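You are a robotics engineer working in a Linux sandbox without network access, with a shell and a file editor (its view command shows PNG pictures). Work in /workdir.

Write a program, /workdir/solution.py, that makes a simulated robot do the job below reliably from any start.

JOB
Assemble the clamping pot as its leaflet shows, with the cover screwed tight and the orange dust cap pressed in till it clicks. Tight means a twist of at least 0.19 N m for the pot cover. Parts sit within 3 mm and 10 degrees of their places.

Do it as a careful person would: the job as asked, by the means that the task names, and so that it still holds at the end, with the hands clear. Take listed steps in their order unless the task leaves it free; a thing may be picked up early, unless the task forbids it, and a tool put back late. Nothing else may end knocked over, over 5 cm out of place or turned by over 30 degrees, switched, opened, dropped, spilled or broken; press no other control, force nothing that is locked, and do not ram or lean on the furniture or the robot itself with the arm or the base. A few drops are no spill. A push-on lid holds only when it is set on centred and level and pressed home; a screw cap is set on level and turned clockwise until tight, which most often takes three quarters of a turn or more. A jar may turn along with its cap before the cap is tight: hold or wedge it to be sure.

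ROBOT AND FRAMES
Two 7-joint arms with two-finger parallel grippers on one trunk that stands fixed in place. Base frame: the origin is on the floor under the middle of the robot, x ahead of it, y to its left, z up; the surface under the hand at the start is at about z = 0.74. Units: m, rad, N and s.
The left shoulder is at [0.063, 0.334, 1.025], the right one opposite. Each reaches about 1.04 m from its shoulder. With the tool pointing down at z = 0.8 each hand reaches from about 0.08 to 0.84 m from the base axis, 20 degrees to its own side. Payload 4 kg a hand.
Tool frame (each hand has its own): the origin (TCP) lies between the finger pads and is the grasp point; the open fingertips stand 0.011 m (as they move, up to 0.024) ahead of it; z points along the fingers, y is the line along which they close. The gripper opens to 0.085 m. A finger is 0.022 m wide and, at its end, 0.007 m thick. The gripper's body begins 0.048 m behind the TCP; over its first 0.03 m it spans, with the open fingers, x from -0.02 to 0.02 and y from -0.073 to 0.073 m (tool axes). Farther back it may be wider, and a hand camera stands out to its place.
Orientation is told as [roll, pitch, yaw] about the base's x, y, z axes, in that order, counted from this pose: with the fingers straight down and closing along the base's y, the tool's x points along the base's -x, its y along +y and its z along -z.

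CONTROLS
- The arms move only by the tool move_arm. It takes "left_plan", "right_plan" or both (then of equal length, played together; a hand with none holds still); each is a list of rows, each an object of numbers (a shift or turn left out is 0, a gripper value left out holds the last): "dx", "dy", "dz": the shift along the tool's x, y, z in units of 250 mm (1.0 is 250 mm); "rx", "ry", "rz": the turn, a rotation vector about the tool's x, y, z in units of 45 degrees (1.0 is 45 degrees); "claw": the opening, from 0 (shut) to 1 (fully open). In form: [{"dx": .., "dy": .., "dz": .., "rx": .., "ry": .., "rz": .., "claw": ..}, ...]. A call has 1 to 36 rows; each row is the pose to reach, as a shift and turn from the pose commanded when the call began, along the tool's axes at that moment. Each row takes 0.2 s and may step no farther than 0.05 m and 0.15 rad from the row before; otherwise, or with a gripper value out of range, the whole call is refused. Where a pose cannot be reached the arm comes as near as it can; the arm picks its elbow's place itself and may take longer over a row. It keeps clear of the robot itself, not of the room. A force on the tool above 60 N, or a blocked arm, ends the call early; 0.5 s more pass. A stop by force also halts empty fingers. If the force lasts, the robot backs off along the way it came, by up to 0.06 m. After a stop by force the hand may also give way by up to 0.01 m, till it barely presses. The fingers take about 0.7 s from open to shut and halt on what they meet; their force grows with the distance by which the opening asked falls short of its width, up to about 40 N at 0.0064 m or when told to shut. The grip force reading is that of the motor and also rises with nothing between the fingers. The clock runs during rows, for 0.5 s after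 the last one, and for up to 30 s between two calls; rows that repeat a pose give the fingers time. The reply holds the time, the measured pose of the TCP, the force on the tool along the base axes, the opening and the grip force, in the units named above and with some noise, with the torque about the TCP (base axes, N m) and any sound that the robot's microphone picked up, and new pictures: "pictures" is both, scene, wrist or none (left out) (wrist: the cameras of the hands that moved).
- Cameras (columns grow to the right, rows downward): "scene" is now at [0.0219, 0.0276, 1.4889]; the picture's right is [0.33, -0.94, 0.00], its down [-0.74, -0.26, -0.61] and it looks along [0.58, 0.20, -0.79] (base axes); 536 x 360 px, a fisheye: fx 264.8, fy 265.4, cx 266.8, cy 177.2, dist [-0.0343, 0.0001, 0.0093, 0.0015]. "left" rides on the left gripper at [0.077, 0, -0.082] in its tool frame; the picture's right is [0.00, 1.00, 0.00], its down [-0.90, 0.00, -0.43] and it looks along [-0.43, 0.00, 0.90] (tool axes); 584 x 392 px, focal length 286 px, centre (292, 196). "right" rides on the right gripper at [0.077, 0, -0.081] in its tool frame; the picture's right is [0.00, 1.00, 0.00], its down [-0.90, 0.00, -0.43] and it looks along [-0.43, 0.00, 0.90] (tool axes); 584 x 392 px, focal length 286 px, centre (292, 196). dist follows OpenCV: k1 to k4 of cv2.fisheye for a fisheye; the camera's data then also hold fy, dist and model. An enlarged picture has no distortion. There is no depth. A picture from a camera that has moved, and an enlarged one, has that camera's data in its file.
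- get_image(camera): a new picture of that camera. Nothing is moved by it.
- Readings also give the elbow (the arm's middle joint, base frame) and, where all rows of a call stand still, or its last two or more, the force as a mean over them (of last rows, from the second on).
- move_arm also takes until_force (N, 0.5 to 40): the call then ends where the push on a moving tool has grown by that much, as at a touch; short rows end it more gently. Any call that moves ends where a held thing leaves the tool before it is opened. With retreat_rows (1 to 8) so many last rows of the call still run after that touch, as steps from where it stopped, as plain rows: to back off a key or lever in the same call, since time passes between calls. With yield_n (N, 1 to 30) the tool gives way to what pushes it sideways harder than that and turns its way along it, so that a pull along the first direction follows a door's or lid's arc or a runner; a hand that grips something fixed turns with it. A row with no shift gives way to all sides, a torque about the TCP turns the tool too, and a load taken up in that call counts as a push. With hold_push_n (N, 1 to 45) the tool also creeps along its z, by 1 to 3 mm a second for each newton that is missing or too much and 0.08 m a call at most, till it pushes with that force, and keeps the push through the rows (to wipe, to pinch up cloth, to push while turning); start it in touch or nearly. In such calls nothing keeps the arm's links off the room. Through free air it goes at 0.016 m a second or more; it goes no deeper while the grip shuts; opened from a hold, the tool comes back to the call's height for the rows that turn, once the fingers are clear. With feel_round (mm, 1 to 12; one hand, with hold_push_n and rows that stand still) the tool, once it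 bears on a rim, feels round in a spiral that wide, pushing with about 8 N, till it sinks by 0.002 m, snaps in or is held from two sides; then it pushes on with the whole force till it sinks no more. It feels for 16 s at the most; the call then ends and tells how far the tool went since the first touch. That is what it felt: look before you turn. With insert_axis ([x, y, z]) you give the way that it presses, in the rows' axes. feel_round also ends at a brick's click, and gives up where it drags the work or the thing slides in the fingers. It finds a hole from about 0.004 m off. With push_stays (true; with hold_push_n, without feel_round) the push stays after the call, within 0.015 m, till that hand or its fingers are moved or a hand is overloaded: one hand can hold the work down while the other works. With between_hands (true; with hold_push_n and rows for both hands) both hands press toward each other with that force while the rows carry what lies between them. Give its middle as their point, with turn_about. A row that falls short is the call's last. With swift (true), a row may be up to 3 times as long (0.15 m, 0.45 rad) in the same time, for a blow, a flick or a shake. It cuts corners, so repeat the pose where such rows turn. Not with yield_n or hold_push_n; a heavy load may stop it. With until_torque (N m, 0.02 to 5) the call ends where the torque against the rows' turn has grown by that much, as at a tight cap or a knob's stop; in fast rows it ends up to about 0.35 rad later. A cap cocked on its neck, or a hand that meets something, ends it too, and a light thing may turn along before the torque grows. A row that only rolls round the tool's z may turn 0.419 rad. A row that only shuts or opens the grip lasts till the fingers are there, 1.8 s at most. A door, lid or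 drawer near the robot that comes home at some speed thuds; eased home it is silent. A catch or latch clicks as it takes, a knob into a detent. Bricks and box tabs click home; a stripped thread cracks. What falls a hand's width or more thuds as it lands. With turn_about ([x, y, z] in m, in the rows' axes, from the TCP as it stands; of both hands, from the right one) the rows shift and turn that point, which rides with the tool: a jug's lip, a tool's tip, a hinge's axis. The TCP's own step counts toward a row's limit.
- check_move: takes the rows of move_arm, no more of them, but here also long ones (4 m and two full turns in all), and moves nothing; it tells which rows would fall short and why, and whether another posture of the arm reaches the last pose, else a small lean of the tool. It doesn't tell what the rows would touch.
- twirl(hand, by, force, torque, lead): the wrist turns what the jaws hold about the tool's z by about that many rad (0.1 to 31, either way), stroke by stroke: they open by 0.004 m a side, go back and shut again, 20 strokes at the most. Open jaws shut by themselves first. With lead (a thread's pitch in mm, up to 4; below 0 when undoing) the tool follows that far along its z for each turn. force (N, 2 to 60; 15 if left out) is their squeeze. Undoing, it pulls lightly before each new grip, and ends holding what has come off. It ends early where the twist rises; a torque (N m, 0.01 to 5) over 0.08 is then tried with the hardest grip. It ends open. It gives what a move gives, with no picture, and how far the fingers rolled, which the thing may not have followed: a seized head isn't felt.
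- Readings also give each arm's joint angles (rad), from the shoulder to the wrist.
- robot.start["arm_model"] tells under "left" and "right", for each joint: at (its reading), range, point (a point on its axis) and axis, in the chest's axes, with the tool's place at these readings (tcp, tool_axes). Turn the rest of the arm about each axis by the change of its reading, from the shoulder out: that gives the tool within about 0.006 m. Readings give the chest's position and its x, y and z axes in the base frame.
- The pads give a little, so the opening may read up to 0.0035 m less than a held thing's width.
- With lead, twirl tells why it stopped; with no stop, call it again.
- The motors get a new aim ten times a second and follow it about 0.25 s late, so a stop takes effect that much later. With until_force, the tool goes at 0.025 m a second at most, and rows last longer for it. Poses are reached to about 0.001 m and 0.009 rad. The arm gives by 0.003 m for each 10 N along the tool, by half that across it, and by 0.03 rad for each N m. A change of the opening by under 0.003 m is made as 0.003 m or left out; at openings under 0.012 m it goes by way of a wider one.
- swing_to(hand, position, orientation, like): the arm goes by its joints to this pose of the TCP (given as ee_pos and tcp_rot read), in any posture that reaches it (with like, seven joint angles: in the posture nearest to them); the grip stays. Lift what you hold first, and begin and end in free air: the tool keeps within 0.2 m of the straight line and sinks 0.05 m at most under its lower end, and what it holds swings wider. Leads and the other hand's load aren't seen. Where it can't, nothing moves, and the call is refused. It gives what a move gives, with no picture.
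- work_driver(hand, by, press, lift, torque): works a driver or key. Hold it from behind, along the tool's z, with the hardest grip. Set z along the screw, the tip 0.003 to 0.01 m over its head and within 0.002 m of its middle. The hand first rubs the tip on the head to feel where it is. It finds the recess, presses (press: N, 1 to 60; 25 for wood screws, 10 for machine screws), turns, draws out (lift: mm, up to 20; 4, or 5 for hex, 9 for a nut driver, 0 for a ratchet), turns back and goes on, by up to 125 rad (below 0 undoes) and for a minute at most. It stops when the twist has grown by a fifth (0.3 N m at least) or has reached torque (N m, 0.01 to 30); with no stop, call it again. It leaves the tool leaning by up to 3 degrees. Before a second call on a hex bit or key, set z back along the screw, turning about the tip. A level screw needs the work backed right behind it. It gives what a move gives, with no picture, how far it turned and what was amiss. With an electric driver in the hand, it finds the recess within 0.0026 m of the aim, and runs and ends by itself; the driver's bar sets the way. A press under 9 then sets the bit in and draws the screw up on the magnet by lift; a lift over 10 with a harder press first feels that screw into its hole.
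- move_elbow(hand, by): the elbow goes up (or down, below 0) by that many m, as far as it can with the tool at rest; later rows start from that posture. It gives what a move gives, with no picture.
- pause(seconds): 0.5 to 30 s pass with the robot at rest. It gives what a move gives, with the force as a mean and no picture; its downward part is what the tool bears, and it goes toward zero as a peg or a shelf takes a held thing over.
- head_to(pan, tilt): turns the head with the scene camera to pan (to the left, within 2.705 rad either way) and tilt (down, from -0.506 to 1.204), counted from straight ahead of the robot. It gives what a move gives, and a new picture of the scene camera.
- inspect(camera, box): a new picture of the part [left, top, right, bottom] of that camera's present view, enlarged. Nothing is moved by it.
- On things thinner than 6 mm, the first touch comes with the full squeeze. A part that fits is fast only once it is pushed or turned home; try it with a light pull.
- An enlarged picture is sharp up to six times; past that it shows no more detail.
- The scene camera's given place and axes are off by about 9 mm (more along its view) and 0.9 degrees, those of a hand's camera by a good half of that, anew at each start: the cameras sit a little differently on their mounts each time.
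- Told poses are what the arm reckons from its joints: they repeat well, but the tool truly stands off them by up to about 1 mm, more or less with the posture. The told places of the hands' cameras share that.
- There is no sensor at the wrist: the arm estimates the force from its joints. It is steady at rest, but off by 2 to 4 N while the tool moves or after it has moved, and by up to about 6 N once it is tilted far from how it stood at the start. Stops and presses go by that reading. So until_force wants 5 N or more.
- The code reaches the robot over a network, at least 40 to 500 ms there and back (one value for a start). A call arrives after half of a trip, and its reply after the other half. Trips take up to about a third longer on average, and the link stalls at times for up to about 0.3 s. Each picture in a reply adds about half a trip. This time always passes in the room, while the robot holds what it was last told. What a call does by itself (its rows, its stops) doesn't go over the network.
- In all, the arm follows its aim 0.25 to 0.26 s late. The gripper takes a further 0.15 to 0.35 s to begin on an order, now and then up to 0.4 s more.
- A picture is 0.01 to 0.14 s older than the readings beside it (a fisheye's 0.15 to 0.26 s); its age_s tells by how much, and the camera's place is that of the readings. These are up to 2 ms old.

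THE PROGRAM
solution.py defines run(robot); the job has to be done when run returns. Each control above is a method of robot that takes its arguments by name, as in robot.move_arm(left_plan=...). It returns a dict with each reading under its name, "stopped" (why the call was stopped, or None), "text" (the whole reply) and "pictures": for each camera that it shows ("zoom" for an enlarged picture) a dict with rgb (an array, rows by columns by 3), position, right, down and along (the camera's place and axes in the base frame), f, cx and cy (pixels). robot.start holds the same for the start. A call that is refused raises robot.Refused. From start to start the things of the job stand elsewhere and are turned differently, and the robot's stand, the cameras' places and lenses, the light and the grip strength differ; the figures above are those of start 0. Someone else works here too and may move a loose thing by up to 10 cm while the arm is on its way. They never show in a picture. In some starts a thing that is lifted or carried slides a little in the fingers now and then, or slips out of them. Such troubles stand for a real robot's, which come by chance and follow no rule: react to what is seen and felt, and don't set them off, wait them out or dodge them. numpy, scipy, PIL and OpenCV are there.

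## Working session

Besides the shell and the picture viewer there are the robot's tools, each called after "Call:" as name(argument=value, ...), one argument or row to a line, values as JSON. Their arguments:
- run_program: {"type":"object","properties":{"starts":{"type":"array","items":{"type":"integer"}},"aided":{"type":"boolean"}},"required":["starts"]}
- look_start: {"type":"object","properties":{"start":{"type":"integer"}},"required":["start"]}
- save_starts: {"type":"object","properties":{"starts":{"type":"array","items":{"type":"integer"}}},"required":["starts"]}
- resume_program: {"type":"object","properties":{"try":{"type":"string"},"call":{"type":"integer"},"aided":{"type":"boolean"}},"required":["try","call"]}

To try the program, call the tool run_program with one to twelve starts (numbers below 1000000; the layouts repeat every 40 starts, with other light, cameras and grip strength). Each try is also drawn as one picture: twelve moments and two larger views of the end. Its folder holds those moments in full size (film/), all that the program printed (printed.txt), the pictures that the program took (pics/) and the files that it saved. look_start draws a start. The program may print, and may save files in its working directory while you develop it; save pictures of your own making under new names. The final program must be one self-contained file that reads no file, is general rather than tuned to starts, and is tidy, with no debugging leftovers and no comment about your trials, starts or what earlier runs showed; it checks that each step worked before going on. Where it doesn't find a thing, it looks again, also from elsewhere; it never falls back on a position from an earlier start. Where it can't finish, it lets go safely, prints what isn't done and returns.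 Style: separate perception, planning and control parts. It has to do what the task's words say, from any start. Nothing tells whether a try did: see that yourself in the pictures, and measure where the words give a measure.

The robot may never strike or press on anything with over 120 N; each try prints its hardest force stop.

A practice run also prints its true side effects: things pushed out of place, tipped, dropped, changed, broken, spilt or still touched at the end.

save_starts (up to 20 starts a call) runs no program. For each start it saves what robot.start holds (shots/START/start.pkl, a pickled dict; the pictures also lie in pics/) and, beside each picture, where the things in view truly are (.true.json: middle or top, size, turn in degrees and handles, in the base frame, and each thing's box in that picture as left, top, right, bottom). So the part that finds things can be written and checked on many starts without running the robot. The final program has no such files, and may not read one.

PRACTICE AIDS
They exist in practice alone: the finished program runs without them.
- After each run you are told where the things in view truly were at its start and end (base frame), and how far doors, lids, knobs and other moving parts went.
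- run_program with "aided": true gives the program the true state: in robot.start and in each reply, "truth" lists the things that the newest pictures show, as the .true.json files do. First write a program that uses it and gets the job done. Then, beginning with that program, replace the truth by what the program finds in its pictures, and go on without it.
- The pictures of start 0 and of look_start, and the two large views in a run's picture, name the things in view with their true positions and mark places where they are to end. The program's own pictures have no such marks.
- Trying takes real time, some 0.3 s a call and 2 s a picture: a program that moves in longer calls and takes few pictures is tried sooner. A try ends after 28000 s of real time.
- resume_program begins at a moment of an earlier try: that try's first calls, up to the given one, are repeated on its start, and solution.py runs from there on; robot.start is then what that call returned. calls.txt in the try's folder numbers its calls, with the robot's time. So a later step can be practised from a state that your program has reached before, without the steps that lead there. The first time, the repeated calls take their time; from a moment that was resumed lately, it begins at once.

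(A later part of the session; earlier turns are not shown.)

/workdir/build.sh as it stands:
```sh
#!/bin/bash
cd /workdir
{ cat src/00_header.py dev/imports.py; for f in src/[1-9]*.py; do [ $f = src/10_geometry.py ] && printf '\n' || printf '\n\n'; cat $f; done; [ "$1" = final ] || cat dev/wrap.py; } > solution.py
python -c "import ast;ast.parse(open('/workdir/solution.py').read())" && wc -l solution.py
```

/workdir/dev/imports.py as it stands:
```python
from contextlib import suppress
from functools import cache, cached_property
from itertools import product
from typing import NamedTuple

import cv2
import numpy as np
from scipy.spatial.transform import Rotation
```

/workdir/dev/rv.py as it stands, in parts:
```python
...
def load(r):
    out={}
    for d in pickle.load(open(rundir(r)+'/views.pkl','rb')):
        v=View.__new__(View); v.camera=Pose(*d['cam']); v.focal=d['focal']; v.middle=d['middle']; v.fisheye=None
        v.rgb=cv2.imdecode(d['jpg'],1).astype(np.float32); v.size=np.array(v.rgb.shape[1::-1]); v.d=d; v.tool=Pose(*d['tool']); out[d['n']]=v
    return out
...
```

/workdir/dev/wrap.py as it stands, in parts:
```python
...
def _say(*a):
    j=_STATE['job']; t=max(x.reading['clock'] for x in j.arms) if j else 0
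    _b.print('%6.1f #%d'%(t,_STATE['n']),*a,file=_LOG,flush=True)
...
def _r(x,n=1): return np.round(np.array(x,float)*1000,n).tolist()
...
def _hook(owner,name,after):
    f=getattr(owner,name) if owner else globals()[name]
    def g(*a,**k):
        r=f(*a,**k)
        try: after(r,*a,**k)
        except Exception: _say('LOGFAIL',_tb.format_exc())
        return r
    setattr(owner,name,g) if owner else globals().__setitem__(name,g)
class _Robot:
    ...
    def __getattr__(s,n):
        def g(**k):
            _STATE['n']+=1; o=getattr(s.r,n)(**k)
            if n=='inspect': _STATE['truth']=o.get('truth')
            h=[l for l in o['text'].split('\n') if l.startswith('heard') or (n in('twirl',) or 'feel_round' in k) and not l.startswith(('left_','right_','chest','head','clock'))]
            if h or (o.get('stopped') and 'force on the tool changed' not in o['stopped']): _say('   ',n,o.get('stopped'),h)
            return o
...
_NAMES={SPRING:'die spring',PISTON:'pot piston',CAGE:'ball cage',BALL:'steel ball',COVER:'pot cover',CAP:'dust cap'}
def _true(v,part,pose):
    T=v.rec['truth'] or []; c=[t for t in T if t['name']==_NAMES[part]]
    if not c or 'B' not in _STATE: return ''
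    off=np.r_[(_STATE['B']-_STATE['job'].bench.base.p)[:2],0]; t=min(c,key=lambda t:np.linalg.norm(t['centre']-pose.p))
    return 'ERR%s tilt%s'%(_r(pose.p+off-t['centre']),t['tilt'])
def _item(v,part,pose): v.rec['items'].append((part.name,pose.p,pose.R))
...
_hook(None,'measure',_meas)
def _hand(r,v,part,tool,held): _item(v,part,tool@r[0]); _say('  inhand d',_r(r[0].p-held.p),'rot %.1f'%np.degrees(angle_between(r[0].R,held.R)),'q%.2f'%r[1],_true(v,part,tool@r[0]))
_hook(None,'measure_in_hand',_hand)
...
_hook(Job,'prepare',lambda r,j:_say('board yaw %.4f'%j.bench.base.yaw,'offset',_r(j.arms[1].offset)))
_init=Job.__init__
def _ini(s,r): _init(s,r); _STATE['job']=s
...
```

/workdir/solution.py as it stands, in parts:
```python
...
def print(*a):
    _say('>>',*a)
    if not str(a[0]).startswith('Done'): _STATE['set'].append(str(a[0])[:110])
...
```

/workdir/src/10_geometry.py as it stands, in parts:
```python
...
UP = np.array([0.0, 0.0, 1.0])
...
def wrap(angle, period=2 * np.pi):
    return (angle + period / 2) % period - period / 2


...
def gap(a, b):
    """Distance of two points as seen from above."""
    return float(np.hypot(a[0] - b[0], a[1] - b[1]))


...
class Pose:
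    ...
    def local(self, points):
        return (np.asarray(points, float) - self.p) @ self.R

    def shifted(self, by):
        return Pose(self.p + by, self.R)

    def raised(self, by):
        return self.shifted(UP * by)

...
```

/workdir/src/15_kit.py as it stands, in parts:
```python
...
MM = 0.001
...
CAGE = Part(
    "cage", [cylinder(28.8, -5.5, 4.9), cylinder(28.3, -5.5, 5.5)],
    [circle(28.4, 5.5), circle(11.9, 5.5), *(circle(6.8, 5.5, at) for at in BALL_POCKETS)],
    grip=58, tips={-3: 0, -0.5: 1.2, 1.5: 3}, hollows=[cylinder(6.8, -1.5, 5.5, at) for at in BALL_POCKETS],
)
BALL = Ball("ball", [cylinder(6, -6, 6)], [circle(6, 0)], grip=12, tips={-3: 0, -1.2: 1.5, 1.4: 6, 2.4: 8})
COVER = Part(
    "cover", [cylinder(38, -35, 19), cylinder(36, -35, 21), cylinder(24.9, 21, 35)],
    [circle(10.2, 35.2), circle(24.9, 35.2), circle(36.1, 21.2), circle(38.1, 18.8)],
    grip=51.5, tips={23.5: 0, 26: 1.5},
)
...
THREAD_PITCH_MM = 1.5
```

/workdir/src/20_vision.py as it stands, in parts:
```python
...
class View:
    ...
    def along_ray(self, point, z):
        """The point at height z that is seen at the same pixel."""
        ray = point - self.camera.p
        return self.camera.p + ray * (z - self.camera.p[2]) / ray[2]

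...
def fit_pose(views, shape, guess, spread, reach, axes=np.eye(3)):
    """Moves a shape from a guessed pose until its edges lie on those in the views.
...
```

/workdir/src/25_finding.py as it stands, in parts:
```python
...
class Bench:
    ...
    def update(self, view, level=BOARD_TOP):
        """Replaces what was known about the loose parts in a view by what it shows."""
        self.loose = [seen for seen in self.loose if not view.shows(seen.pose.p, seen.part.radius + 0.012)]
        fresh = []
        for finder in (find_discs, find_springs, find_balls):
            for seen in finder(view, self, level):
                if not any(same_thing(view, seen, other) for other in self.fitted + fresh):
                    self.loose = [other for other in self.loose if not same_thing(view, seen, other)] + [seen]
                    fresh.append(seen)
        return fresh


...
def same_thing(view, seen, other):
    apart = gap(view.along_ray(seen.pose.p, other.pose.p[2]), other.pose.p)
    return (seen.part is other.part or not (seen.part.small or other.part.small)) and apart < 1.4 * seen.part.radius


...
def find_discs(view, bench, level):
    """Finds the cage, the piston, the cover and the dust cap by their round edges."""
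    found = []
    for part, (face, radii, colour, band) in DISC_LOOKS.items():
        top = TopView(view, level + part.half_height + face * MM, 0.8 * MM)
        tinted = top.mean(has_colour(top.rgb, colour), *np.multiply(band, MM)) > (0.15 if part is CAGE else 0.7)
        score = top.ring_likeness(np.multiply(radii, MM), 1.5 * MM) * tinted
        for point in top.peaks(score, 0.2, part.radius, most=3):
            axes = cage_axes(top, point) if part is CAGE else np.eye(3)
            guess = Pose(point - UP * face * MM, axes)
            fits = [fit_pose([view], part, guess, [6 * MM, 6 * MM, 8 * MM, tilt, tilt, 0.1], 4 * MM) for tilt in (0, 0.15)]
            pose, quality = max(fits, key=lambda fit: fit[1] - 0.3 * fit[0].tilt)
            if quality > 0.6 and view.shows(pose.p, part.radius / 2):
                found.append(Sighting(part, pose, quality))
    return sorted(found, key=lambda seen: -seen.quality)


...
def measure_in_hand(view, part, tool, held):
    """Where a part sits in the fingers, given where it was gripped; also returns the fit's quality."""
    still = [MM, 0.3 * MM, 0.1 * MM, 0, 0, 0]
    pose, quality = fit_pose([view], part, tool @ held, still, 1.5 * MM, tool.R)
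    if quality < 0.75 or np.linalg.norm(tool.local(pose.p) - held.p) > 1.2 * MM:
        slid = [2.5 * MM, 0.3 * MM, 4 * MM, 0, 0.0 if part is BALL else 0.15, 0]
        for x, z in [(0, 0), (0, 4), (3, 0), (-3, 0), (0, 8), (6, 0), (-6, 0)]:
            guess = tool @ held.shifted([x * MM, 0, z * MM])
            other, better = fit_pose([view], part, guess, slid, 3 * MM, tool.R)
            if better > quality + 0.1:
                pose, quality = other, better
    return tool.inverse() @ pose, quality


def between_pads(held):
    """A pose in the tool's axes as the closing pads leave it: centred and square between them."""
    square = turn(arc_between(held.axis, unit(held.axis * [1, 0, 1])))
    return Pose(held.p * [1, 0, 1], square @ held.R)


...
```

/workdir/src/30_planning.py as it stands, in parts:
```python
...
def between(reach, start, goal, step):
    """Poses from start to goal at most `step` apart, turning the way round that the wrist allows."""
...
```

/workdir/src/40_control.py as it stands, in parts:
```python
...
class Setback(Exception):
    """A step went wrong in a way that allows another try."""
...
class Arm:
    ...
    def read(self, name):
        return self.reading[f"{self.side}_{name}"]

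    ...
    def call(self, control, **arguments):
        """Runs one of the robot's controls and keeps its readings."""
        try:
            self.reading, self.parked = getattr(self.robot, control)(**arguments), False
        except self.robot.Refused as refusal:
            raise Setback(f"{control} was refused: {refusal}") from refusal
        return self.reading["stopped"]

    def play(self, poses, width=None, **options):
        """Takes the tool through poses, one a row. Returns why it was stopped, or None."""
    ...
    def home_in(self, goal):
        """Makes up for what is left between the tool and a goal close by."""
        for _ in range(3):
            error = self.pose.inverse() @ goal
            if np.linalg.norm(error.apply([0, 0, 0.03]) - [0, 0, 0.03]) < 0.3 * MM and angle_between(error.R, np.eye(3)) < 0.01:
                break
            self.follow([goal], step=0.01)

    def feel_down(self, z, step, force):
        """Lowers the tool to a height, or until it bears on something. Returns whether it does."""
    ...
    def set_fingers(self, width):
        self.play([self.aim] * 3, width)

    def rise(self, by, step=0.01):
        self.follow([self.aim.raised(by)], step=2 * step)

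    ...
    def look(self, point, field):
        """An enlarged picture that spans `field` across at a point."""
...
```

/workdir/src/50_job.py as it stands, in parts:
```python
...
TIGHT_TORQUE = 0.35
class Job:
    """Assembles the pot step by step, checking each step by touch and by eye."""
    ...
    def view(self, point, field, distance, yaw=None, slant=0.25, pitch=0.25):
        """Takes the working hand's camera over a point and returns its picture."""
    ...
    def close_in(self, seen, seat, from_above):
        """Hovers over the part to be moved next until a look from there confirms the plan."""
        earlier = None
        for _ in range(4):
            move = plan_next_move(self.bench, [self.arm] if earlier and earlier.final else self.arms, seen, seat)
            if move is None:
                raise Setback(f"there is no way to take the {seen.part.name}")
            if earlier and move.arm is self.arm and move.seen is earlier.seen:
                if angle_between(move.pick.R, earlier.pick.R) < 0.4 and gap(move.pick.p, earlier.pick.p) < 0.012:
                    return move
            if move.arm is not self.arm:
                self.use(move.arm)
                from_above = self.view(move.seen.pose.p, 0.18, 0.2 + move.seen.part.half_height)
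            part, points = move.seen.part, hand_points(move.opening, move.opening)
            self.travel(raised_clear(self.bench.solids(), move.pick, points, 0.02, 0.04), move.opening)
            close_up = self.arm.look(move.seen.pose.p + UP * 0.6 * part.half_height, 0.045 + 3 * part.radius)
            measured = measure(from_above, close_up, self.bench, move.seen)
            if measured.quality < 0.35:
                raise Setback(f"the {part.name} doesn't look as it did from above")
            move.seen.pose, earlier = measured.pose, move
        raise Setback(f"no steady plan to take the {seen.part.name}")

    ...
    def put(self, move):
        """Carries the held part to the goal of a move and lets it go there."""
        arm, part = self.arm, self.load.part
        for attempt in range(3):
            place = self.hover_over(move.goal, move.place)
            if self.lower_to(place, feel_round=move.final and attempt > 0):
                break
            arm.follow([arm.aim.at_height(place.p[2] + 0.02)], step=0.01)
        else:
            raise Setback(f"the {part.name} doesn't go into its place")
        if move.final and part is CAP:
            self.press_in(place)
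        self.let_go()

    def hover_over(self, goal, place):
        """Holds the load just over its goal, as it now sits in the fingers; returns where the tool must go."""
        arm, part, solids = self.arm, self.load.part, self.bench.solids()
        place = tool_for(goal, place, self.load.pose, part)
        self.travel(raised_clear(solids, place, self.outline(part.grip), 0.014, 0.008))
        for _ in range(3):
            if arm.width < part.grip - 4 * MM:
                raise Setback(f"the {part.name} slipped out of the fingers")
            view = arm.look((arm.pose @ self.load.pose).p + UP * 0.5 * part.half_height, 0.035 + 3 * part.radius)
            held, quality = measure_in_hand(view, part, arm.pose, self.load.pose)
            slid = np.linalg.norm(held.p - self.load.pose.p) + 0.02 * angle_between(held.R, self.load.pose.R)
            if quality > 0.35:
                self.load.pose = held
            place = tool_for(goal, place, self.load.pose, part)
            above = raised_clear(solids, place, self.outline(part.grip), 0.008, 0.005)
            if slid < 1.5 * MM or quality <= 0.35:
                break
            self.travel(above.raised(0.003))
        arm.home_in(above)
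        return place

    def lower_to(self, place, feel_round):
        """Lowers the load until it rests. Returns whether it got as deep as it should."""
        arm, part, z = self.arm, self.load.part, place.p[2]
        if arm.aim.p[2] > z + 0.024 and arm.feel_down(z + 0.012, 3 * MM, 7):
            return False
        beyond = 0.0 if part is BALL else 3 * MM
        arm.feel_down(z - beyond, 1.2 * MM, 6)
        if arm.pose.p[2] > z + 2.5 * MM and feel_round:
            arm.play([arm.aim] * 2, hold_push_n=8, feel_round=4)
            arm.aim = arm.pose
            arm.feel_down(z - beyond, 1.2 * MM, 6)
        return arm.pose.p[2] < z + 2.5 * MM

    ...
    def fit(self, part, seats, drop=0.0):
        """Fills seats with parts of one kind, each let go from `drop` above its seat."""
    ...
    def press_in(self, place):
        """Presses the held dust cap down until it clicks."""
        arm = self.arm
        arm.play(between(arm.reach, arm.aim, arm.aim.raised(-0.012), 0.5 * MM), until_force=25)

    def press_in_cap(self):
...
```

View /workdir/v/a.png

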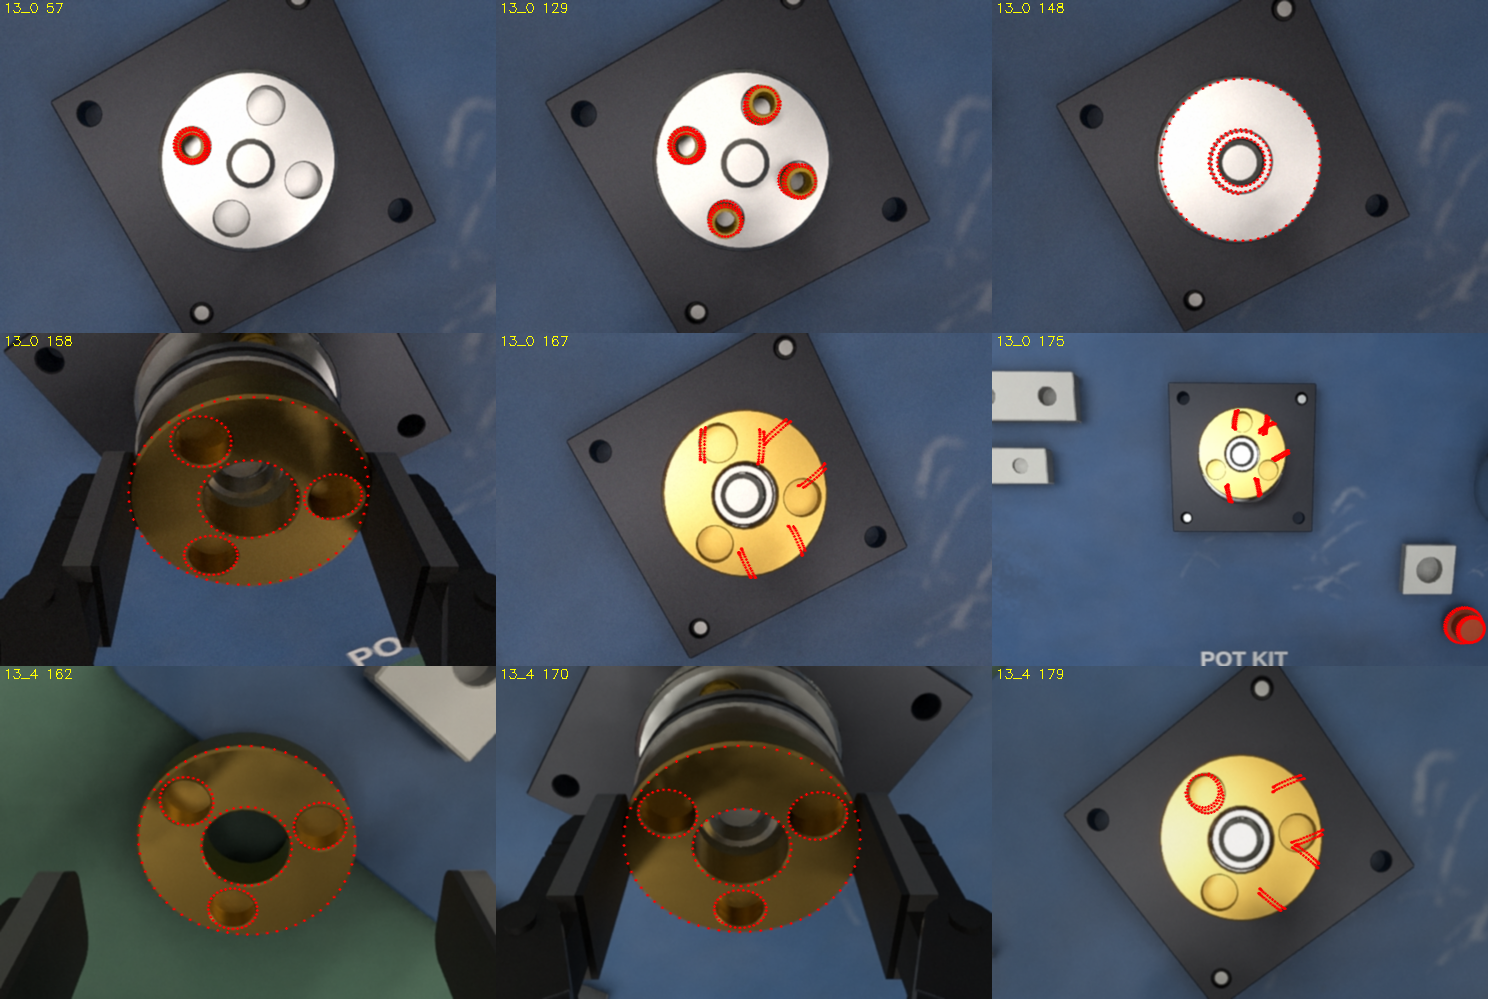

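```bash
cd /workdir && grep -h "strokes" runs/00*/printed.txt | cut -c330-900; python - <<'E'
import pickle,glob
for f in sorted(glob.glob('runs/00[5-8]*/log.pkl')):
    L=pickle.load(open(f,'rb'))
    for t,o in L:
        if isinstance(o,dict) and ('strokes' in o or 'heard' in o): print(f,t,[k for k in o if not k.startswith(('left','right'))],o.get('heard'),o.get('stopped'))
    t,o=L[-1]
    for x in o.get('truth',[]):
        if 'cover' in x['name'] or 'cap' in x['name']: print(x)
E
cat runs/008_start0/solution.py | tail -45
```

```text
ers rolled: 12.008 | strokes: 5
 | fingers rolled: 6.964 | strokes: 5 | stopped: the twist at the wrist rose to the torque asked for
{'name': 'pot cover', 'centre': [0.633, -0.203, 0.783], 'size': [0.075, 0.075, 0.07], 'yaw': -130.0, 'tilt': 0, 'foot_top_z': [0.748, 0.818]}
{'name': 'dust cap', 'centre': [0.518, -0.163, 0.759], 'size': [0.03, 0.03, 0.023], 'yaw': 125.0, 'tilt': 0, 'foot_top_z': [0.748, 0.771]}
{'name': 'pot cover', 'centre': [0.65, 0.02, 0.8], 'size': [0.075, 0.075, 0.07], 'yaw': -130.0, 'tilt': 0, 'foot_top_z': [0.765, 0.835]}
{'name': 'dust cap', 'centre': [0.518, -0.163, 0.759], 'size': [0.03, 0.03, 0.023], 'yaw': 125.0, 'tilt': 0, 'foot_top_z': [0.748, 0.771]}
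{'name': 'pot cover', 'centre': [0.65, 0.02, 0.795], 'size': [0.075, 0.075, 0.07], 'yaw': -131.0, 'tilt': 0, 'foot_top_z': [0.76, 0.831]}
{'name': 'dust cap', 'centre': [0.65, 0.02, 0.834], 'size': [0.03, 0.03, 0.023], 'yaw': 125.0, 'tilt': 0, 'foot_top_z': [0.823, 0.846]}
        return i
    def grip(s,w,tag=None): return s.go(s.p,w=w,hold=0,tag=tag)
    def zoom(s,P,k,tag):
        C=s.R@s.mR; c=s.p+s.R@s.mp
        d=C.T@(np.array(P)-c); u=292+s.f*d[0]/d[2]; v=196+s.f*d[1]/d[2]
        w,h=292/k,196/k
        u=np.clip(u,w,584-w); v=np.clip(v,h,392-h)
        o=s.r.inspect(camera=s.h,box=[int(u-w),int(v-h),int(u+w),int(v+h)]); o['reading']=s.o
        return rec(tag,o)
    def view(s,P,dist,R,**kw):
        C=R@s.mR; c=np.array(P)-C[:,2]*dist
        return s.go(c-R@s.mp,R,**kw)
def truth(o,name): return [(t['centre'],t['tilt'],t['yaw']) for t in o.get('truth',[]) if t['name']==name]
def move(A,name,src,ztip,wgrip,wopen,Rs,dst,dztip,Rd,zc=0.83,k=4):
    A.go([A.p[0],A.p[1],max(A.p[2],zc+0.03)])
    A.go([src[0],src[1],zc+0.03],Rs,w=wopen); z=ztip+tip(wgrip)
    A.go([src[0],src[1],z+0.015],step=0.02); A.settle([src[0],src[1],z+0.015])
    A.go([src[0],src[1],z],step=0.003,until_force=8,tag=name+' down')
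    A.grip(0,tag=name+' grip'); off=A.pos[:2]-src
    A.go([src[0],src[1],zc+0.03],step=0.02,tag=name+' lifted'); A.zoom(A.p+[0,0,-0.028],k,name+'_hand')
    A.go([dst[0],dst[1],zc+0.03],Rd); z=dztip+tip(wgrip)
    A.go([dst[0],dst[1],z+0.022],step=0.02); n=A.settle([dst[0],dst[1],z+0.022]); A.say(f'{name} above {n}')
    A.zoom(A.p+[0,0,-0.035],k*.75,name+'_above')
    A.go([dst[0],dst[1],z-0.003],step=0.001,until_force=6,tag=name+' placed')
def leave(A,name,wopen,true):
    A.grip(wopen,tag=name+' open'); A.go(A.p+[0,0,0.05],step=0.01)
    o=A.zoom([.65,.02,.785],2.5,name+'_done'); print(truth(o,true))
def short(o): return ' | '.join(l for l in o['text'].split('\n') if not l.startswith(('left','chest','head','right_elbow')))
def run(robot):
    R=Arm(robot,'right'); L=Arm(robot,'left'); B=np.array([.65,.02]); pi=np.pi
    for i in range(4):
        o=robot.twirl(hand='right',by=12,force=30,torque=0.35,lead=1.5); R.sync(o); print(short(o))
        o=R.zoom([.65,.02,.8],2,f'tw{i}'); print(truth(o,'pot cover'))
        if i and 'twist' in R.o['text']: break
    R.grip(0,tag='regrip')
    lean,y=split(R.R)
    o=R.r.move_arm(right_plan=[dict(rz=0.02*k) for k in range(1,16)],until_torque=0.4); R.sync(o); print(short(o))
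    R.grip(0.066); R.go(R.p+[0,0,0.05],step=0.02); o=R.zoom([.65,.02,.82],2,f'tight'); print(truth(o,'pot cover'))
    move(R,'cap',np.array([.518,-.163]),0.7605,0.022,0.034,att(-2.6),B,0.84,att(-2.6),zc=0.87,k=4)
    for i in range(8):
        o=R.go(R.p+[0,0,-0.002],step=0.001); print(short(o)); 
        if o['right_ft_force'][2]>25: break
    leave(R,'cap',0.034,'dust cap')
    R.view([.65,.02,.82],0.2,att(-2.6,0.9)); R.zoom([.65,.02,.81],2,'side')
    dump()
```

```bash
cd /workdir && python - <<'E'
def sub(p,a,b,n=1):
    s=open(p).read(); assert s.count(a)>=1,(p,a); open(p,'w').write(s.replace(a,b))
F='src/25_finding.py'
sub(F,'''        fresh = []
        for finder in (find_discs, find_springs, find_balls):
            for seen in finder(view, self, level):
                if not any(same_thing(view, seen, other) for other in self.fitted + fresh):
                    self.loose = [other for other in self.loose if not same_thing(view, seen, other)] + [seen]
                    fresh.append(seen)
        return fresh
''','''        shown = []
        for finder in (find_discs, find_springs, find_balls):
            for seen in finder(view, self, level):
                if any(same_thing(view, seen, other) for other in shown):
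                    continue
                shown.append(seen)
                if not any(other.part is seen.part and same_thing(view, seen, other) for other in self.fitted):
                    self.loose = [other for other in self.loose if not same_thing(view, seen, other)] + [seen]
        return [seen for seen in shown if seen in self.loose]
''')
sub(F,'''    apart = gap(view.along_ray(seen.pose.p, other.pose.p[2]), other.pose.p)
    return (seen.part is other.part or not (seen.part.small or other.part.small)) and apart < 1.4 * seen.part.radius
''','''    """Whether two sightings are alike in size and lie on one line of sight."""
    smaller, larger = sorted((seen.part.radius, other.part.radius))
    apart = gap(view.along_ray(seen.pose.p, other.pose.p[2]), other.pose.p)
    return larger < 1.5 * smaller and apart < 1.4 * smaller
''')
sub(F,"return sorted(found, key=lambda seen: -seen.quality)","return sorted(found, key=lambda seen: (seen.part is not CAGE, -seen.quality))")
sub(F,'''    still = [MM, 0.3 * MM, 0.1 * MM, 0, 0, 0]''','''    still = [0.7 * MM, 0.7 * MM, 0.1 * MM, 0, 0, 0]''')
sub(F,'''        slid = [2.5 * MM, 0.3 * MM, 4 * MM, 0, 0.0 if part is BALL else 0.15, 0]
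        for x, z in [(0, 0), (0, 4), (3, 0), (-3, 0), (0, 8), (6, 0), (-6, 0)]:
            guess = tool @ held.shifted([x * MM, 0, z * MM])
''','''        slid = [0.7 * MM, 0.7 * MM, 4 * MM, 0, 0.0 if part is BALL else 0.15, 0]
        for z in (0, 4, 8):
            guess = (tool @ held).raised(-z * MM)
''')
sub(F,'''def between_pads(held):''','''def height_over(view, part, seat):
    """How high a part stands over its seat, from a slanting view; infinite if it isn't level there."""
    spread = [0.3 * MM, 0.3 * MM, 4 * MM, 0.05, 0.05, 0]
    fits = [fit_pose([view], part, seat.raised(by * MM), spread, 2.5 * MM) for by in (0, 4)]
    pose, quality = max(fits, key=lambda fit: fit[1])
    return pose.p[2] - seat.p[2] if quality > 0.4 and pose.tilt < 0.07 else np.inf


def between_pads(held):''')
J='src/50_job.py'
sub(J,'''        for attempt in range(3):
            place = self.hover_over(move.goal, move.place)
            if self.lower_to(place, feel_round=move.final and attempt > 0):''','''        for _ in range(3):
            place = self.hover_over(move.goal, move.place)
            if self.lower_to(place, feel_round=move.final and part is not BALL):''')
sub(J,'''        if arm.aim.p[2] > z + 0.024 and arm.feel_down(z + 0.012, 3 * MM, 7):
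            return False
''','''        if arm.aim.p[2] > z + 0.02 and not arm.feel_down(z + 0.0125, 3 * MM, 7):
            arm.home_in(place.raised(0.0125))
''')
sub(J,'''        for _ in range(4):
            stopped = arm.call("twirl", hand=arm.side, by=12.0, force=30, torque=TIGHT_TORQUE, lead=THREAD_PITCH_MM)
            arm.aim = arm.pose
            if stopped:
                break
        arm.set_fingers(opening)
        arm.rise(0.03)
        cover.pose = seat
''','''        tight = any(arm.twirl(12.0, TIGHT_TORQUE) for _ in range(3))
        arm.set_fingers(opening)
        arm.rise(0.03)
        height = height_over(arm.look(seat.p + UP * 0.025, 0.14), COVER, seat)
        if not tight or height > 2 * MM:
            raise Setback("the cover doesn't come down tight")
        cover.pose = seat
''')
sub(J,'''        arm.play(between(arm.reach, arm.aim, arm.aim.raised(-0.012), 0.5 * MM), until_force=25)
''','''        arm.play(between(arm.reach, arm.aim, arm.aim.raised(-0.016), 0.5 * MM), until_force=22)
''')
C='src/40_control.py'
sub(C,'''    def rise(self''','''    def twirl(self, by, torque):
        """Turns a threaded part between the fingers. Returns whether the twist rose to the torque."""
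        stopped = self.call("twirl", hand=self.side, by=by, force=30, torque=torque, lead=THREAD_PITCH_MM * np.sign(by))
        self.aim = self.pose
        return "torque asked for" in (stopped or "")

    def rise(self''')
W='dev/wrap.py'
sub(W,'''def _hand(r,v,part,tool,held): _item(v,part,tool@r[0]); _say(''','''def _slip(v,part,tool,held):
    T=v.rec['truth'] or []; c=[t for t in T if t['name']==_NAMES[part]]; v.rec['held']=(part.name,held.p,held.R)
    if not c or 'B' not in _STATE: return ''
    off=np.r_[(_STATE['B']-_STATE['job'].bench.base.p)[:2],0]; p=(tool@held).p; t=min(c,key=lambda t:np.linalg.norm(t['centre']-p))
    return 'TRUEd%s'%_r(tool.local(t['centre']-off)-held.p)
def _hand(r,v,part,tool,held): _item(v,part,tool@r[0]); _say(''')
sub(W,''''q%.2f'%r[1],_true(v,part,tool@r[0]))''',''''q%.2f'%r[1],_true(v,part,tool@r[0]),_slip(v,part,tool,held))''')
sub(W,'''if l.startswith('heard') or (n in('twirl',) or 'feel_round' in k) and not l.startswith(('left_','right_','chest','head','clock'))]''','''if l.startswith(('heard','fingers rolled')) or 'since the first' in l]''')
sub(W,"_say('   ',n,o.get('stopped'),h)","_say('   ',n,(o.get('stopped') or '')[:110],h,o.get('heard',''))")
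sub(W,"_init=Job.__init__","_hook(None,'height_over',lambda r,v,part,seat:_say('  height %.1f'%(r*1000),_true(v,part,seat)))\n_hook(Job,'press_in',lambda r,j,place:_say('  pressed %.1f'%((j.arm.pose.p[2]-place.p[2])*1000),j.arm.read('ft_force')))\n_init=Job.__init__")
E
./build.sh
```

```text
1775 solution.py
```

Call:
run_program(
  starts=[0,1,2,3,4,6],
  aided=true,
)

```text
start 0: the program ran to its end; ended at 810 s after 329 calls; force stops 1, the hardest at 73 N; side effects: none; picture: runs/014_start0/film.png
truly, at the start (base frame, m): die spring middle [0.501, 0.261, 0.759], turned -99.0 degrees; die spring middle [0.666, 0.214, 0.759], turned -38.0 degrees; die spring middle [0.74, 0.195, 0.759], turned -88.0 degrees; die spring middle [0.723, 0.244, 0.759], turned -19.0 degrees; pot piston middle [0.58, 0.169, 0.756], turned 136.0 degrees; ball cage middle [0.736, 0.13, 0.753], turned 54.0 degrees; steel ball middle [0.672, 0.334, 0.754], turned -143.0 degrees; steel ball middle [0.792, 0.302, 0.746], turned 29.0 degrees; steel ball middle [0.547, 0.278, 0.754], turned 48.0 degrees; pot cover middle [0.633, -0.203, 0.783], turned -130.0 degrees; dust cap middle [0.518, -0.163, 0.759], turned 125.0 degrees; pot kit board middle [0.62, 0.02, 0.75], turned -90.0 degrees; clamping pot base middle [0.65, 0.02, 0.772], turned -90.0 degrees; sliding jaw middle [0.71, 0.528, 0.751], turned 92.0 degrees; fixed jaw middle [0.71, 0.592, 0.751], turned 92.0 degrees
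truly, at the end (base frame, m): die spring middle [0.669, -0.082, 0.776], turned -114.0 degrees; die spring middle [0.635, -0.058, 0.779], turned -89.0 degrees; pot piston middle [0.652, -0.072, 0.797], turned 144.0 degrees; ball cage middle [0.653, -0.073, 0.805], turned 39.0 degrees; steel ball middle [0.64, -0.058, 0.811], turned -138.0 degrees; steel ball middle [0.645, -0.093, 0.807], turned 85.0 degrees; steel ball middle [0.672, -0.071, 0.809], turned 49.0 degrees; pot cover middle [0.652, -0.072, 0.801], turned -122.0 degrees; dust cap middle [0.653, -0.076, 0.839], turned 124.0 degrees
Setback: the spring doesn't look as it did from above; Setback: the right arm fell short; Not done: press the dust cap in (no loose dust cap is to be found).

start 1: the program ran to its end; ended at 810 s after 326 calls; force stops 1, the hardest at 72 N; side effects: none; picture: runs/014_start1/film.png
truly, at the start (base frame, m): die spring middle [0.722, 0.129, 0.759], turned 50.0 degrees; die spring middle [0.639, 0.112, 0.759], turned 59.0 degrees; die spring middle [0.725, 0.076, 0.759], turned -101.0 degrees; die spring middle [0.642, 0.166, 0.751], turned 20.0 degrees; pot piston middle [0.742, 0.007, 0.756], turned 71.0 degrees; ball cage middle [0.597, -0.07, 0.753], turned 96.0 degrees; steel ball middle [0.654, -0.054, 0.754], turned 168.0 degrees; steel ball middle [0.521, -0.031, 0.754], turned -51.0 degrees; steel ball middle [0.73, -0.094, 0.754], turned 103.0 degrees; pot cover middle [0.481, -0.351, 0.783], turned 53.0 degrees; dust cap middle [0.597, -0.308, 0.761], turned 47.0 degrees; clamping pot base middle [0.65, -0.18, 0.772], turned -90.0 degrees; pot kit board middle [0.62, -0.18, 0.75], turned -90.0 degrees
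truly, at the end (base frame, m): die spring middle [0.646, -0.279, 0.772], turned 71.0 degrees; die spring middle [0.636, -0.251, 0.772], turned 80.0 degrees; die spring middle [0.664, -0.24, 0.772], turned -32.0 degrees; die spring middle [0.674, -0.268, 0.772], turned 122.0 degrees; pot piston middle [0.655, -0.26, 0.791], turned 90.0 degrees; ball cage middle [0.655, -0.261, 0.799], turned 51.0 degrees; steel ball middle [0.639, -0.247, 0.804], turned -175.0 degrees; steel ball middle [0.652, -0.28, 0.804], turned -32.0 degrees; pot cover middle [0.655, -0.26, 0.795], turned 77.0 degrees; dust cap middle [0.655, -0.26, 0.834], turned 69.0 degrees
Setback: the right arm fell short; Not done: press the dust cap in (no loose dust cap is to be found).

start 2: the program ran to its end; ended at 929 s after 374 calls; force stops 2, the hardest at 69 N; side effects: none; picture: runs/014_start2/film.png
truly, at the start (base frame, m): die spring middle [0.554, 0.154, 0.759], turned -91.0 degrees; die spring middle [0.727, 0.029, 0.759], turned 148.0 degrees; die spring middle [0.618, 0.047, 0.759], turned 123.0 degrees; die spring middle [0.614, 0.169, 0.751], turned -81.0 degrees; pot piston middle [0.501, -0.047, 0.756], turned 159.0 degrees; ball cage middle [0.701, 0.177, 0.75], turned -90.0 degrees; steel ball middle [0.697, -0.082, 0.754], turned -31.0 degrees; steel ball middle [0.763, 0.063, 0.754], turned -84.0 degrees; steel ball middle [0.721, 0.102, 0.754], turned -31.0 degrees; pot cover middle [0.726, -0.438, 0.783], turned 161.0 degrees; dust cap middle [0.554, -0.282, 0.759], turned -17.0 degrees; clamping pot base middle [0.65, -0.18, 0.772], turned -90.0 degrees; pot kit board middle [0.62, -0.18, 0.75], turned -90.0 degrees; sliding jaw middle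 [0.71, 0.328, 0.751], turned 92.0 degrees; fixed jaw middle [0.71, 0.392, 0.751], turned 92.0 degrees; clamping knob middle [0.797, 0.308, 0.758], turned -90.0 degrees
truly, at the end (base frame, m): die spring middle [0.652, -0.286, 0.772], turned -44.0 degrees; die spring middle [0.63, -0.264, 0.772], turned 131.0 degrees; die spring middle [0.673, -0.263, 0.772], turned 56.0 degrees; pot piston middle [0.651, -0.264, 0.791], turned -155.0 degrees; ball cage middle [0.652, -0.263, 0.799], turned -163.0 degrees; steel ball middle [0.632, -0.259, 0.804], turned -16.0 degrees; steel ball middle [0.665, -0.249, 0.804], turned 7.0 degrees; pot cover middle [0.651, -0.264, 0.795], turned -151.0 degrees; dust cap middle [0.651, -0.264, 0.834], turned 16.0 degrees
Setback: the right arm fell short; Not done: press the dust cap in (no loose dust cap is to be found).

start 3: the program ran to its end; ended at 873 s after 348 calls; force stops 1, the hardest at 73 N; side effects: none; picture: runs/014_start3/film.png
truly, at the start (base frame, m): die spring middle [0.615, 0.218, 0.751], turned -34.0 degrees; die spring middle [0.695, 0.074, 0.759], turned -116.0 degrees; die spring middle [0.558, -0.045, 0.759], turned 50.0 degrees; die spring middle [0.681, -0.052, 0.759], turned 170.0 degrees; pot piston middle [0.528, 0.145, 0.756], turned 103.0 degrees; ball cage middle [0.711, 0.208, 0.752], turned 109.0 degrees; steel ball middle [0.582, 0.181, 0.754], turned -174.0 degrees; steel ball middle [0.477, -0.024, 0.754], turned 120.0 degrees; steel ball middle [0.683, -0.018, 0.754], turned -61.0 degrees; pot cover middle [0.644, -0.407, 0.783], turned -11.0 degrees; dust cap middle [0.562, -0.381, 0.759], turned 123.0 degrees; clamping pot base middle [0.6, -0.13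, 0.772], turned -90.0 degrees; pot kit board middle [0.57, -0.13, 0.75], turned -90.0 degrees; sliding jaw middle [0.66, 0.378, 0.751], turned 92.0 degrees; fixed jaw middle [0.66, 0.442, 0.751], turned 92.0 degrees; clamping knob middle [0.747, 0.358, 0.758], turned -90.0 degrees
truly, at the end (base frame, m): die spring middle [0.621, -0.234, 0.772], turned -51.0 degrees; die spring middle [0.585, -0.212, 0.772], turned -9.0 degrees; die spring middle [0.614, -0.205, 0.772], turned -158.0 degrees; pot piston middle [0.603, -0.223, 0.791], turned 105.0 degrees; ball cage middle [0.604, -0.223, 0.799], turned 42.0 degrees; steel ball middle [0.598, -0.243, 0.804], turned -155.0 degrees; steel ball middle [0.59, -0.208, 0.804], turned 125.0 degrees; steel ball middle [0.624, -0.219, 0.804], turned -52.0 degrees; pot cover middle [0.603, -0.223, 0.795], turned 13.0 degrees; dust cap middle [0.603, -0.223, 0.834], turned 139.0 degrees; fixed jaw middle [0.66, 0.442, 0.751], turned 92.0 degrees
Setback: the left arm fell short; Setback: the part slipped out of the fingers; Setback: the right arm fell short; Not done: press the dust cap in (no loose dust cap is to be found).

start 4: the program ran to its end; ended at 716 s after 297 calls; force stops 0; side effects: none; picture: runs/014_start4/film.png
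truly, at the start (base frame, m): die spring middle [0.401, 0.256, 0.759], turned 64.0 degrees; die spring middle [0.539, 0.332, 0.751], turned 67.0 degrees; die spring middle [0.654, 0.058, 0.759], turned -125.0 degrees; die spring middle [0.481, 0.162, 0.759], turned 93.0 degrees; pot piston middle [0.458, 0.27, 0.756], turned 16.0 degrees; ball cage middle [0.607, 0.323, 0.751], turned 149.0 degrees; steel ball middle [0.49, 0.118, 0.754], turned -174.0 degrees; steel ball middle [0.484, 0.134, 0.754], turned -83.0 degrees; steel ball middle [0.587, 0.214, 0.766], turned -3.0 degrees; pot cover middle [0.392, -0.202, 0.783], turned 80.0 degrees; dust cap middle [0.602, -0.284, 0.759], turned 15.0 degrees; clamping pot base middle [0.55, -0.03, 0.772], turned -90.0 degrees; pot kit board middle [0.52, -0.03, 0.75], turned -90.0 degrees; leaflet middle [0.799, -0.166, 0.873], turned -91.0 degrees; sliding jaw middle [0.61, 0.478, 0.751], turned 92.0 degrees; clamping knob middle [0.697, 0.458, 0.758], turned -90.0 degrees
truly, at the end (base frame, m): die spring middle [0.535, -0.045, 0.772], turned 124.0 degrees; die spring middle [0.565, -0.046, 0.772], turned 27.0 degrees; die spring middle [0.565, -0.016, 0.772], turned -44.0 degrees; die spring middle [0.535, -0.015, 0.772], turned 92.0 degrees; pot piston middle [0.551, -0.03, 0.791], turned 16.0 degrees; ball cage middle [0.551, -0.03, 0.799], turned 150.0 degrees; steel ball middle [0.571, -0.03, 0.804], turned -174.0 degrees; steel ball middle [0.541, -0.013, 0.804], turned -83.0 degrees; steel ball middle [0.541, -0.048, 0.804], turned -4.0 degrees; pot cover middle [0.55, -0.03, 0.795], turned 80.0 degrees; dust cap middle [0.55, -0.03, 0.834], turned 15.0 degrees; fixed jaw middle [0.61, 0.542, 0.751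], turned 92.0 degrees; sliding jaw middle [0.61, 0.478, 0.751], turned 92.0 degrees
clean

start 6: the program ran to its end; ended at 882 s after 352 calls; force stops 1, the hardest at 75 N; side effects: none; picture: runs/014_start6/film.png
truly, at the start (base frame, m): die spring middle [0.62, 0.104, 0.759], turned 151.0 degrees; die spring middle [0.669, 0.298, 0.759], turned -115.0 degrees; die spring middle [0.68, 0.117, 0.759], turned 126.0 degrees; die spring middle [0.611, 0.235, 0.759], turned -104.0 degrees; pot piston middle [0.513, 0.18, 0.756], turned -32.0 degrees; ball cage middle [0.659, 0.374, 0.751], turned 75.0 degrees; steel ball middle [0.782, 0.319, 0.746], turned 87.0 degrees; steel ball middle [0.564, 0.106, 0.754], turned -145.0 degrees; steel ball middle [0.503, 0.252, 0.754], turned -54.0 degrees; pot cover middle [0.455, -0.107, 0.781], turned 59.0 degrees; dust cap middle [0.613, -0.255, 0.759], turned 18.0 degrees; clamping pot base middle [0.65, 0.02, 0.772], turned -90.0 degrees; pot kit board middle [0.62, 0.02, 0.75], turned -90.0 degrees
truly, at the end (base frame, m): die spring middle [0.667, -0.053, 0.779], turned -145.0 degrees; die spring middle [0.67, -0.084, 0.776], turned -147.0 degrees; die spring middle [0.637, -0.057, 0.779], turned 111.0 degrees; die spring middle [0.64, -0.087, 0.776], turned -49.0 degrees; pot piston middle [0.653, -0.073, 0.797], turned -25.0 degrees; ball cage middle [0.653, -0.074, 0.805], turned 36.0 degrees; steel ball middle [0.645, -0.093, 0.807], turned -18.0 degrees; steel ball middle [0.673, -0.072, 0.809], turned -139.0 degrees; steel ball middle [0.641, -0.059, 0.811], turned -53.0 degrees; pot cover middle [0.653, -0.072, 0.801], turned 76.0 degrees; dust cap middle [0.654,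 -0.076, 0.839], turned 21.0 degrees
Setback: the right arm fell short; Setback: the right arm fell short; Setback: the piston doesn't look as it did from above; Setback: the piston is no longer where it was; Setback: the part slipped out of the fingers; Setback: the left arm fell short; Setback: the right arm fell short; Not done: press the dust cap in (no loose dust cap is to be found).
```

```bash
cd /workdir && for s in 1 4; do echo == $s; sed -n '/Done: put the three/,$p' runs/014_start$s/log.txt | cut -c1-230 | head -42; done; for s in 0 2 3 6; do grep -A4 "snap" runs/014_start$s/log.txt | cut -c1-200; done
```

```text
== 1
 525.4 #244 >> Done: put the three balls into the cage.
 529.1 #246   see cov[-168.7,-171.2,35.4] q1.0
 532.9 #248   measure cover [-168.9, -171.1, 35.0] t0 y-1 d [-0.2, 0.1, -0.4] q0.89 ERR[0.1, -0.1, 0.0] tilt0
 532.9 #248 MOVE cover right final merit -0.0 open 66 pick [-168.9, -171.1, 79.3] t0 y-0 place [-0.0, -0.0, 96.3] t0 y-0
 539.9 #252   home [-0.4, 0.3, -0.4] 0.005
 541.3 #253   feel False dz 0.2 dxy [0.4, 0.0] F [0.0, 1.0, 0.0]
 542.9 #254   fingers 0.0 -> 51.6
 550.0 #257   inhand d [-0.2, -0.3, -0.1] rot 0.0 q0.79 ERR[-0.7, 0.5, -0.2] tilt0 TRUEd[0.5, 0.2, -0.3]
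 554.5 #260   home [-0.4, -0.3, -0.9] 0.007
 557.2 #261   feel False dz 0.2 dxy [0.0, -0.2] F [0.0, 2.0, -1.0]
 561.5 #264   home [-0.3, -0.3, -0.2] 0.004
 566.2 #266   feel False dz 2.9 dxy [0.3, 0.4] F [-1.0, 1.0, 2.0]
 568.2 #267   fingers 61.5 -> 62.1
 574.1 #270   see cov[0.3,-0.2,52] q1.0
 574.1 #270   empty 0
 582.7 #274   home [0.1, 0.4, -0.8] 0.010
 584.9 #275   feel False dz 0.3 dxy [-0.5, 0.1] F [-2.0, 0.0, 2.0]
 584.9 #276     twirl  ['fingers rolled: 12.008'] 
 635.0 #277     twirl the twist at the wrist rose to the torque asked for ['fingers rolled: 6.318'] 
 678.1 #278   fingers 65.5 -> 65.7
 680.1 #280   height 0.4 ERR[-0.0, -0.0, -0.0] tilt0
 680.1 #280 >> Done: screw the cover tight.
 686.0 #282   see dus[-53,-128.5,13.1]t12 q0.9
 690.3 #284   measure dust cap [-52.9, -128.3, 12.5] t12 y-0 d [0.0, 0.2, -0.6] q0.93 ERR[0.1, -0.3, -0.5] tilt12
 690.3 #284 MOVE dust cap right final merit -0.0 open 37 pick [-47.6, -127.3, 38.3] t12 y-0 place [-0.0, -0.0, 113.3] t0 y10
 695.0 #286   feel False dz 0.1 dxy [0.4, -0.2] F [-0.0, -2.0, 2.0]
 696.6 #287   fingers 0.0 -> 21.9
 703.4 #290   inhand d [-0.5, -0.4, -0.0] rot 0.0 q0.67 ERR[-0.3, 0.3, -0.1] tilt1 TRUEd[-0.2, -0.0, -0.1]
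 707.9 #293   home [-0.1, 0.2, 0.4] 0.006
 711.0 #294   feel False dz 2.9 dxy [0.3, 0.2] F [-3.0, -1.0, 4.0]
 711.0 #295     move_arm  ['heard: snap'] snap
 718.2 #295    ! the right arm fell short q [0.22, 0.88, -0.06, 1.1, 0.05, 1.16, -0.09] at [652.0, -179.0, 858.0]
 718.2 #295 >> Setback: the right arm fell short
 718.2 #296     move_arm stopped in row 15 (right hand): the force on the tool passed its limit at 72 N (the readings are from after th [] 
 721.7 #296    ! the right arm was stopped in row 15 (right hand): the force on the tool passed its limit at 72 N (the readings are from after the stop); the commanded pose is now the measured one q [0.05, 0.85, -0.09, 1.17, 0.02,
 726.9 #298   see bal[60.9,-104.3,6] q0.5
 731.0 #300   see 
 735.4 #302   see bal[-26.6,-13.6,74] q0.4
 743.5 #304 park right [-0.64, 0.14, 0.09, 1.78, -0.01, 1.23, 0.03]
 750.4 #306   see 
 754.8 #308   see 
 758.1 #310   see 
== 4
 499.5 #240 >> Done: put the three balls into the cage.
 503.2 #242   see cov[-157.9,-172.2,35.2] q1.0
 507.3 #244   measure cover [-158.1, -172.1, 35.0] t0 y2 d [-0.2, 0.1, -0.2] q0.94 ERR[-0.1, -0.1, 0.0] tilt0
 507.3 #244 MOVE cover left final merit -0.0 open 66 pick [-158.1, -172.1, 79.3] t0 y-60 place [0.0, 0.0, 96.3] t0 y-60
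 511.4 #246   feel False dz 0.2 dxy [0.1, -0.1] F [-0.0, -0.0, -1.0]
 513.5 #247   fingers 0.0 -> 51.5
 520.5 #250   inhand d [-0.2, -0.2, -0.1] rot 0.0 q0.76 ERR[-0.0, -0.1, -0.0] tilt0 TRUEd[-0.2, -0.2, -0.1]
 525.2 #253   home [0.3, 0.8, -0.0] 0.002
 528.1 #254   feel False dz -0.2 dxy [0.7, 0.0] F [-0.0, 0.0, -3.0]
 532.4 #257   home [-0.4, -0.2, -0.1] 0.002
 535.6 #258   feel False dz 2.5 dxy [0.3, 0.3] F [-0.0, -0.0, 2.0]
 537.7 #259   fingers 61.5 -> 62.0
 543.8 #262   see cov[0.2,-0.1,52.1] q1.0
 543.8 #262   empty 0
 552.3 #266   home [0.1, 0.4, 0.3] 0.002
 554.7 #267   feel False dz -0.8 dxy [0.4, -0.3] F [-1.0, -0.0, 0.0]
 554.7 #268     twirl  ['fingers rolled: 12.008'] 
 605.3 #269     twirl the twist at the wrist rose to the torque asked for ['fingers rolled: 6.301'] 
 650.8 #270   fingers 65.5 -> 66.0
 652.8 #272   height 0.5 ERR[0.0, 0.0, 0.0] tilt0
 652.8 #272 >> Done: screw the cover tight.
 663.3 #275 park left [-0.49, 0.15, 0.25, 1.77, -0.04, 1.22, 0.05]
 668.5 #277   see dus[52,-254,12.1] q1.0
 672.5 #279   measure dust cap [52.2, -254.1, 11.5] t0 y0 d [0.2, -0.1, -0.6] q0.95 ERR[0.2, -0.1, 0.5] tilt0
 672.5 #279 MOVE dust cap right final merit -0.0 open 37 pick [52.2, -254.1, 37.8] t0 y10 place [0.0, 0.0, 113.3] t0 y10
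 678.2 #282   feel False dz -0.1 dxy [-0.2, 0.0] F [-1.0, 0.0, 0.0]
 680.0 #283   fingers 0.0 -> 22.1
 687.7 #286   inhand d [-0.1, 0.1, -0.0] rot 0.0 q0.76 ERR[0.0, -0.6, 0.3] tilt0 TRUEd[-0.0, -0.5, 0.3]
 695.2 #290   feel False dz 3.1 dxy [0.1, 0.2] F [0.0, 1.0, 5.0]
 695.2 #291     move_arm stopped in row 29 (right hand): the force on the tool changed by as much as was asked; the commanded pose now  ['heard: snap'] snap
 701.7 #291   pressed -1.0 [-0.1, 2.2, 2.6]
 703.3 #292   fingers 32.0 -> 32.0
 709.2 #295   see dus[0.1,0.2,85.1] q1.0
 709.2 #295   empty 0
 709.2 #295 >> Done: press the dust cap in.
 716.3 #297 park right [-0.54, 0.15, 0.21, 1.77, -0.04, 1.22, 0.06]
 716.3 #297 end cpu 13
 711.9 #298     move_arm  ['heard: snap'] snap
 719.2 #298    ! the right arm fell short q [0.52, 1.1, -0.05, 0.63, 0.05, 1.41, -0.2] at [650.0, 20.0, 860.0]
 719.2 #298 >> Setback: the right arm fell short
 719.2 #299     move_arm stopped in row 15 (right hand): the force on the tool passed its limit at 73 N (the readings are from after th [] 
 722.7 #299    ! the right arm was stopped in row 15 (right hand): the force on the tool passed its limit at 73 N (the readings are from after the stop); the commanded pose is now the measured one q [
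 830.0 #341     move_arm  ['heard: snap'] snap
 837.2 #341    ! the right arm fell short q [0.16, 0.88, -0.19, 1.12, 0.17, 1.15, 0.34] at [650.0, -179.0, 858.0]
 837.2 #341 >> Setback: the right arm fell short
 837.2 #342     move_arm stopped in row 14 (right hand): the force on the tool passed its limit at 63 N (the readings are from after th [] 
 840.5 #342    ! the right arm was stopped in row 14 (right hand): the force on the tool passed its limit at 63 N (the readings are from after the stop); the commanded pose is now the measured one q [
 762.3 #309     move_arm  ['heard: snap'] snap
 769.6 #309    ! the right arm fell short q [0.33, 0.8, -0.04, 1.27, 0.03, 1.06, -0.37] at [601.0, -130.0, 858.0]
 769.6 #309 >> Setback: the right arm fell short
 769.6 #310     move_arm stopped in row 14 (right hand): the force on the tool passed its limit at 73 N (the readings are from after th [] 
 773.0 #310    ! the right arm was stopped in row 14 (right hand): the force on the tool passed its limit at 73 N (the readings are from after the stop); the commanded pose is now the measured one q [
 781.4 #321     move_arm  ['heard: snap'] snap
 788.7 #321    ! the right arm fell short q [0.51, 1.1, -0.09, 0.62, 0.08, 1.41, -0.39] at [650.0, 21.0, 860.0]
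 788.7 #321 >> Setback: the right arm fell short
 788.7 #322     move_arm stopped in row 15 (right hand): the force on the tool passed its limit at 75 N (the readings are from after th [] 
 792.3 #322    ! the right arm was stopped in row 15 (right hand): the force on the tool passed its limit at 75 N (the readings are from after the stop); the commanded pose is now the measured one q [
```

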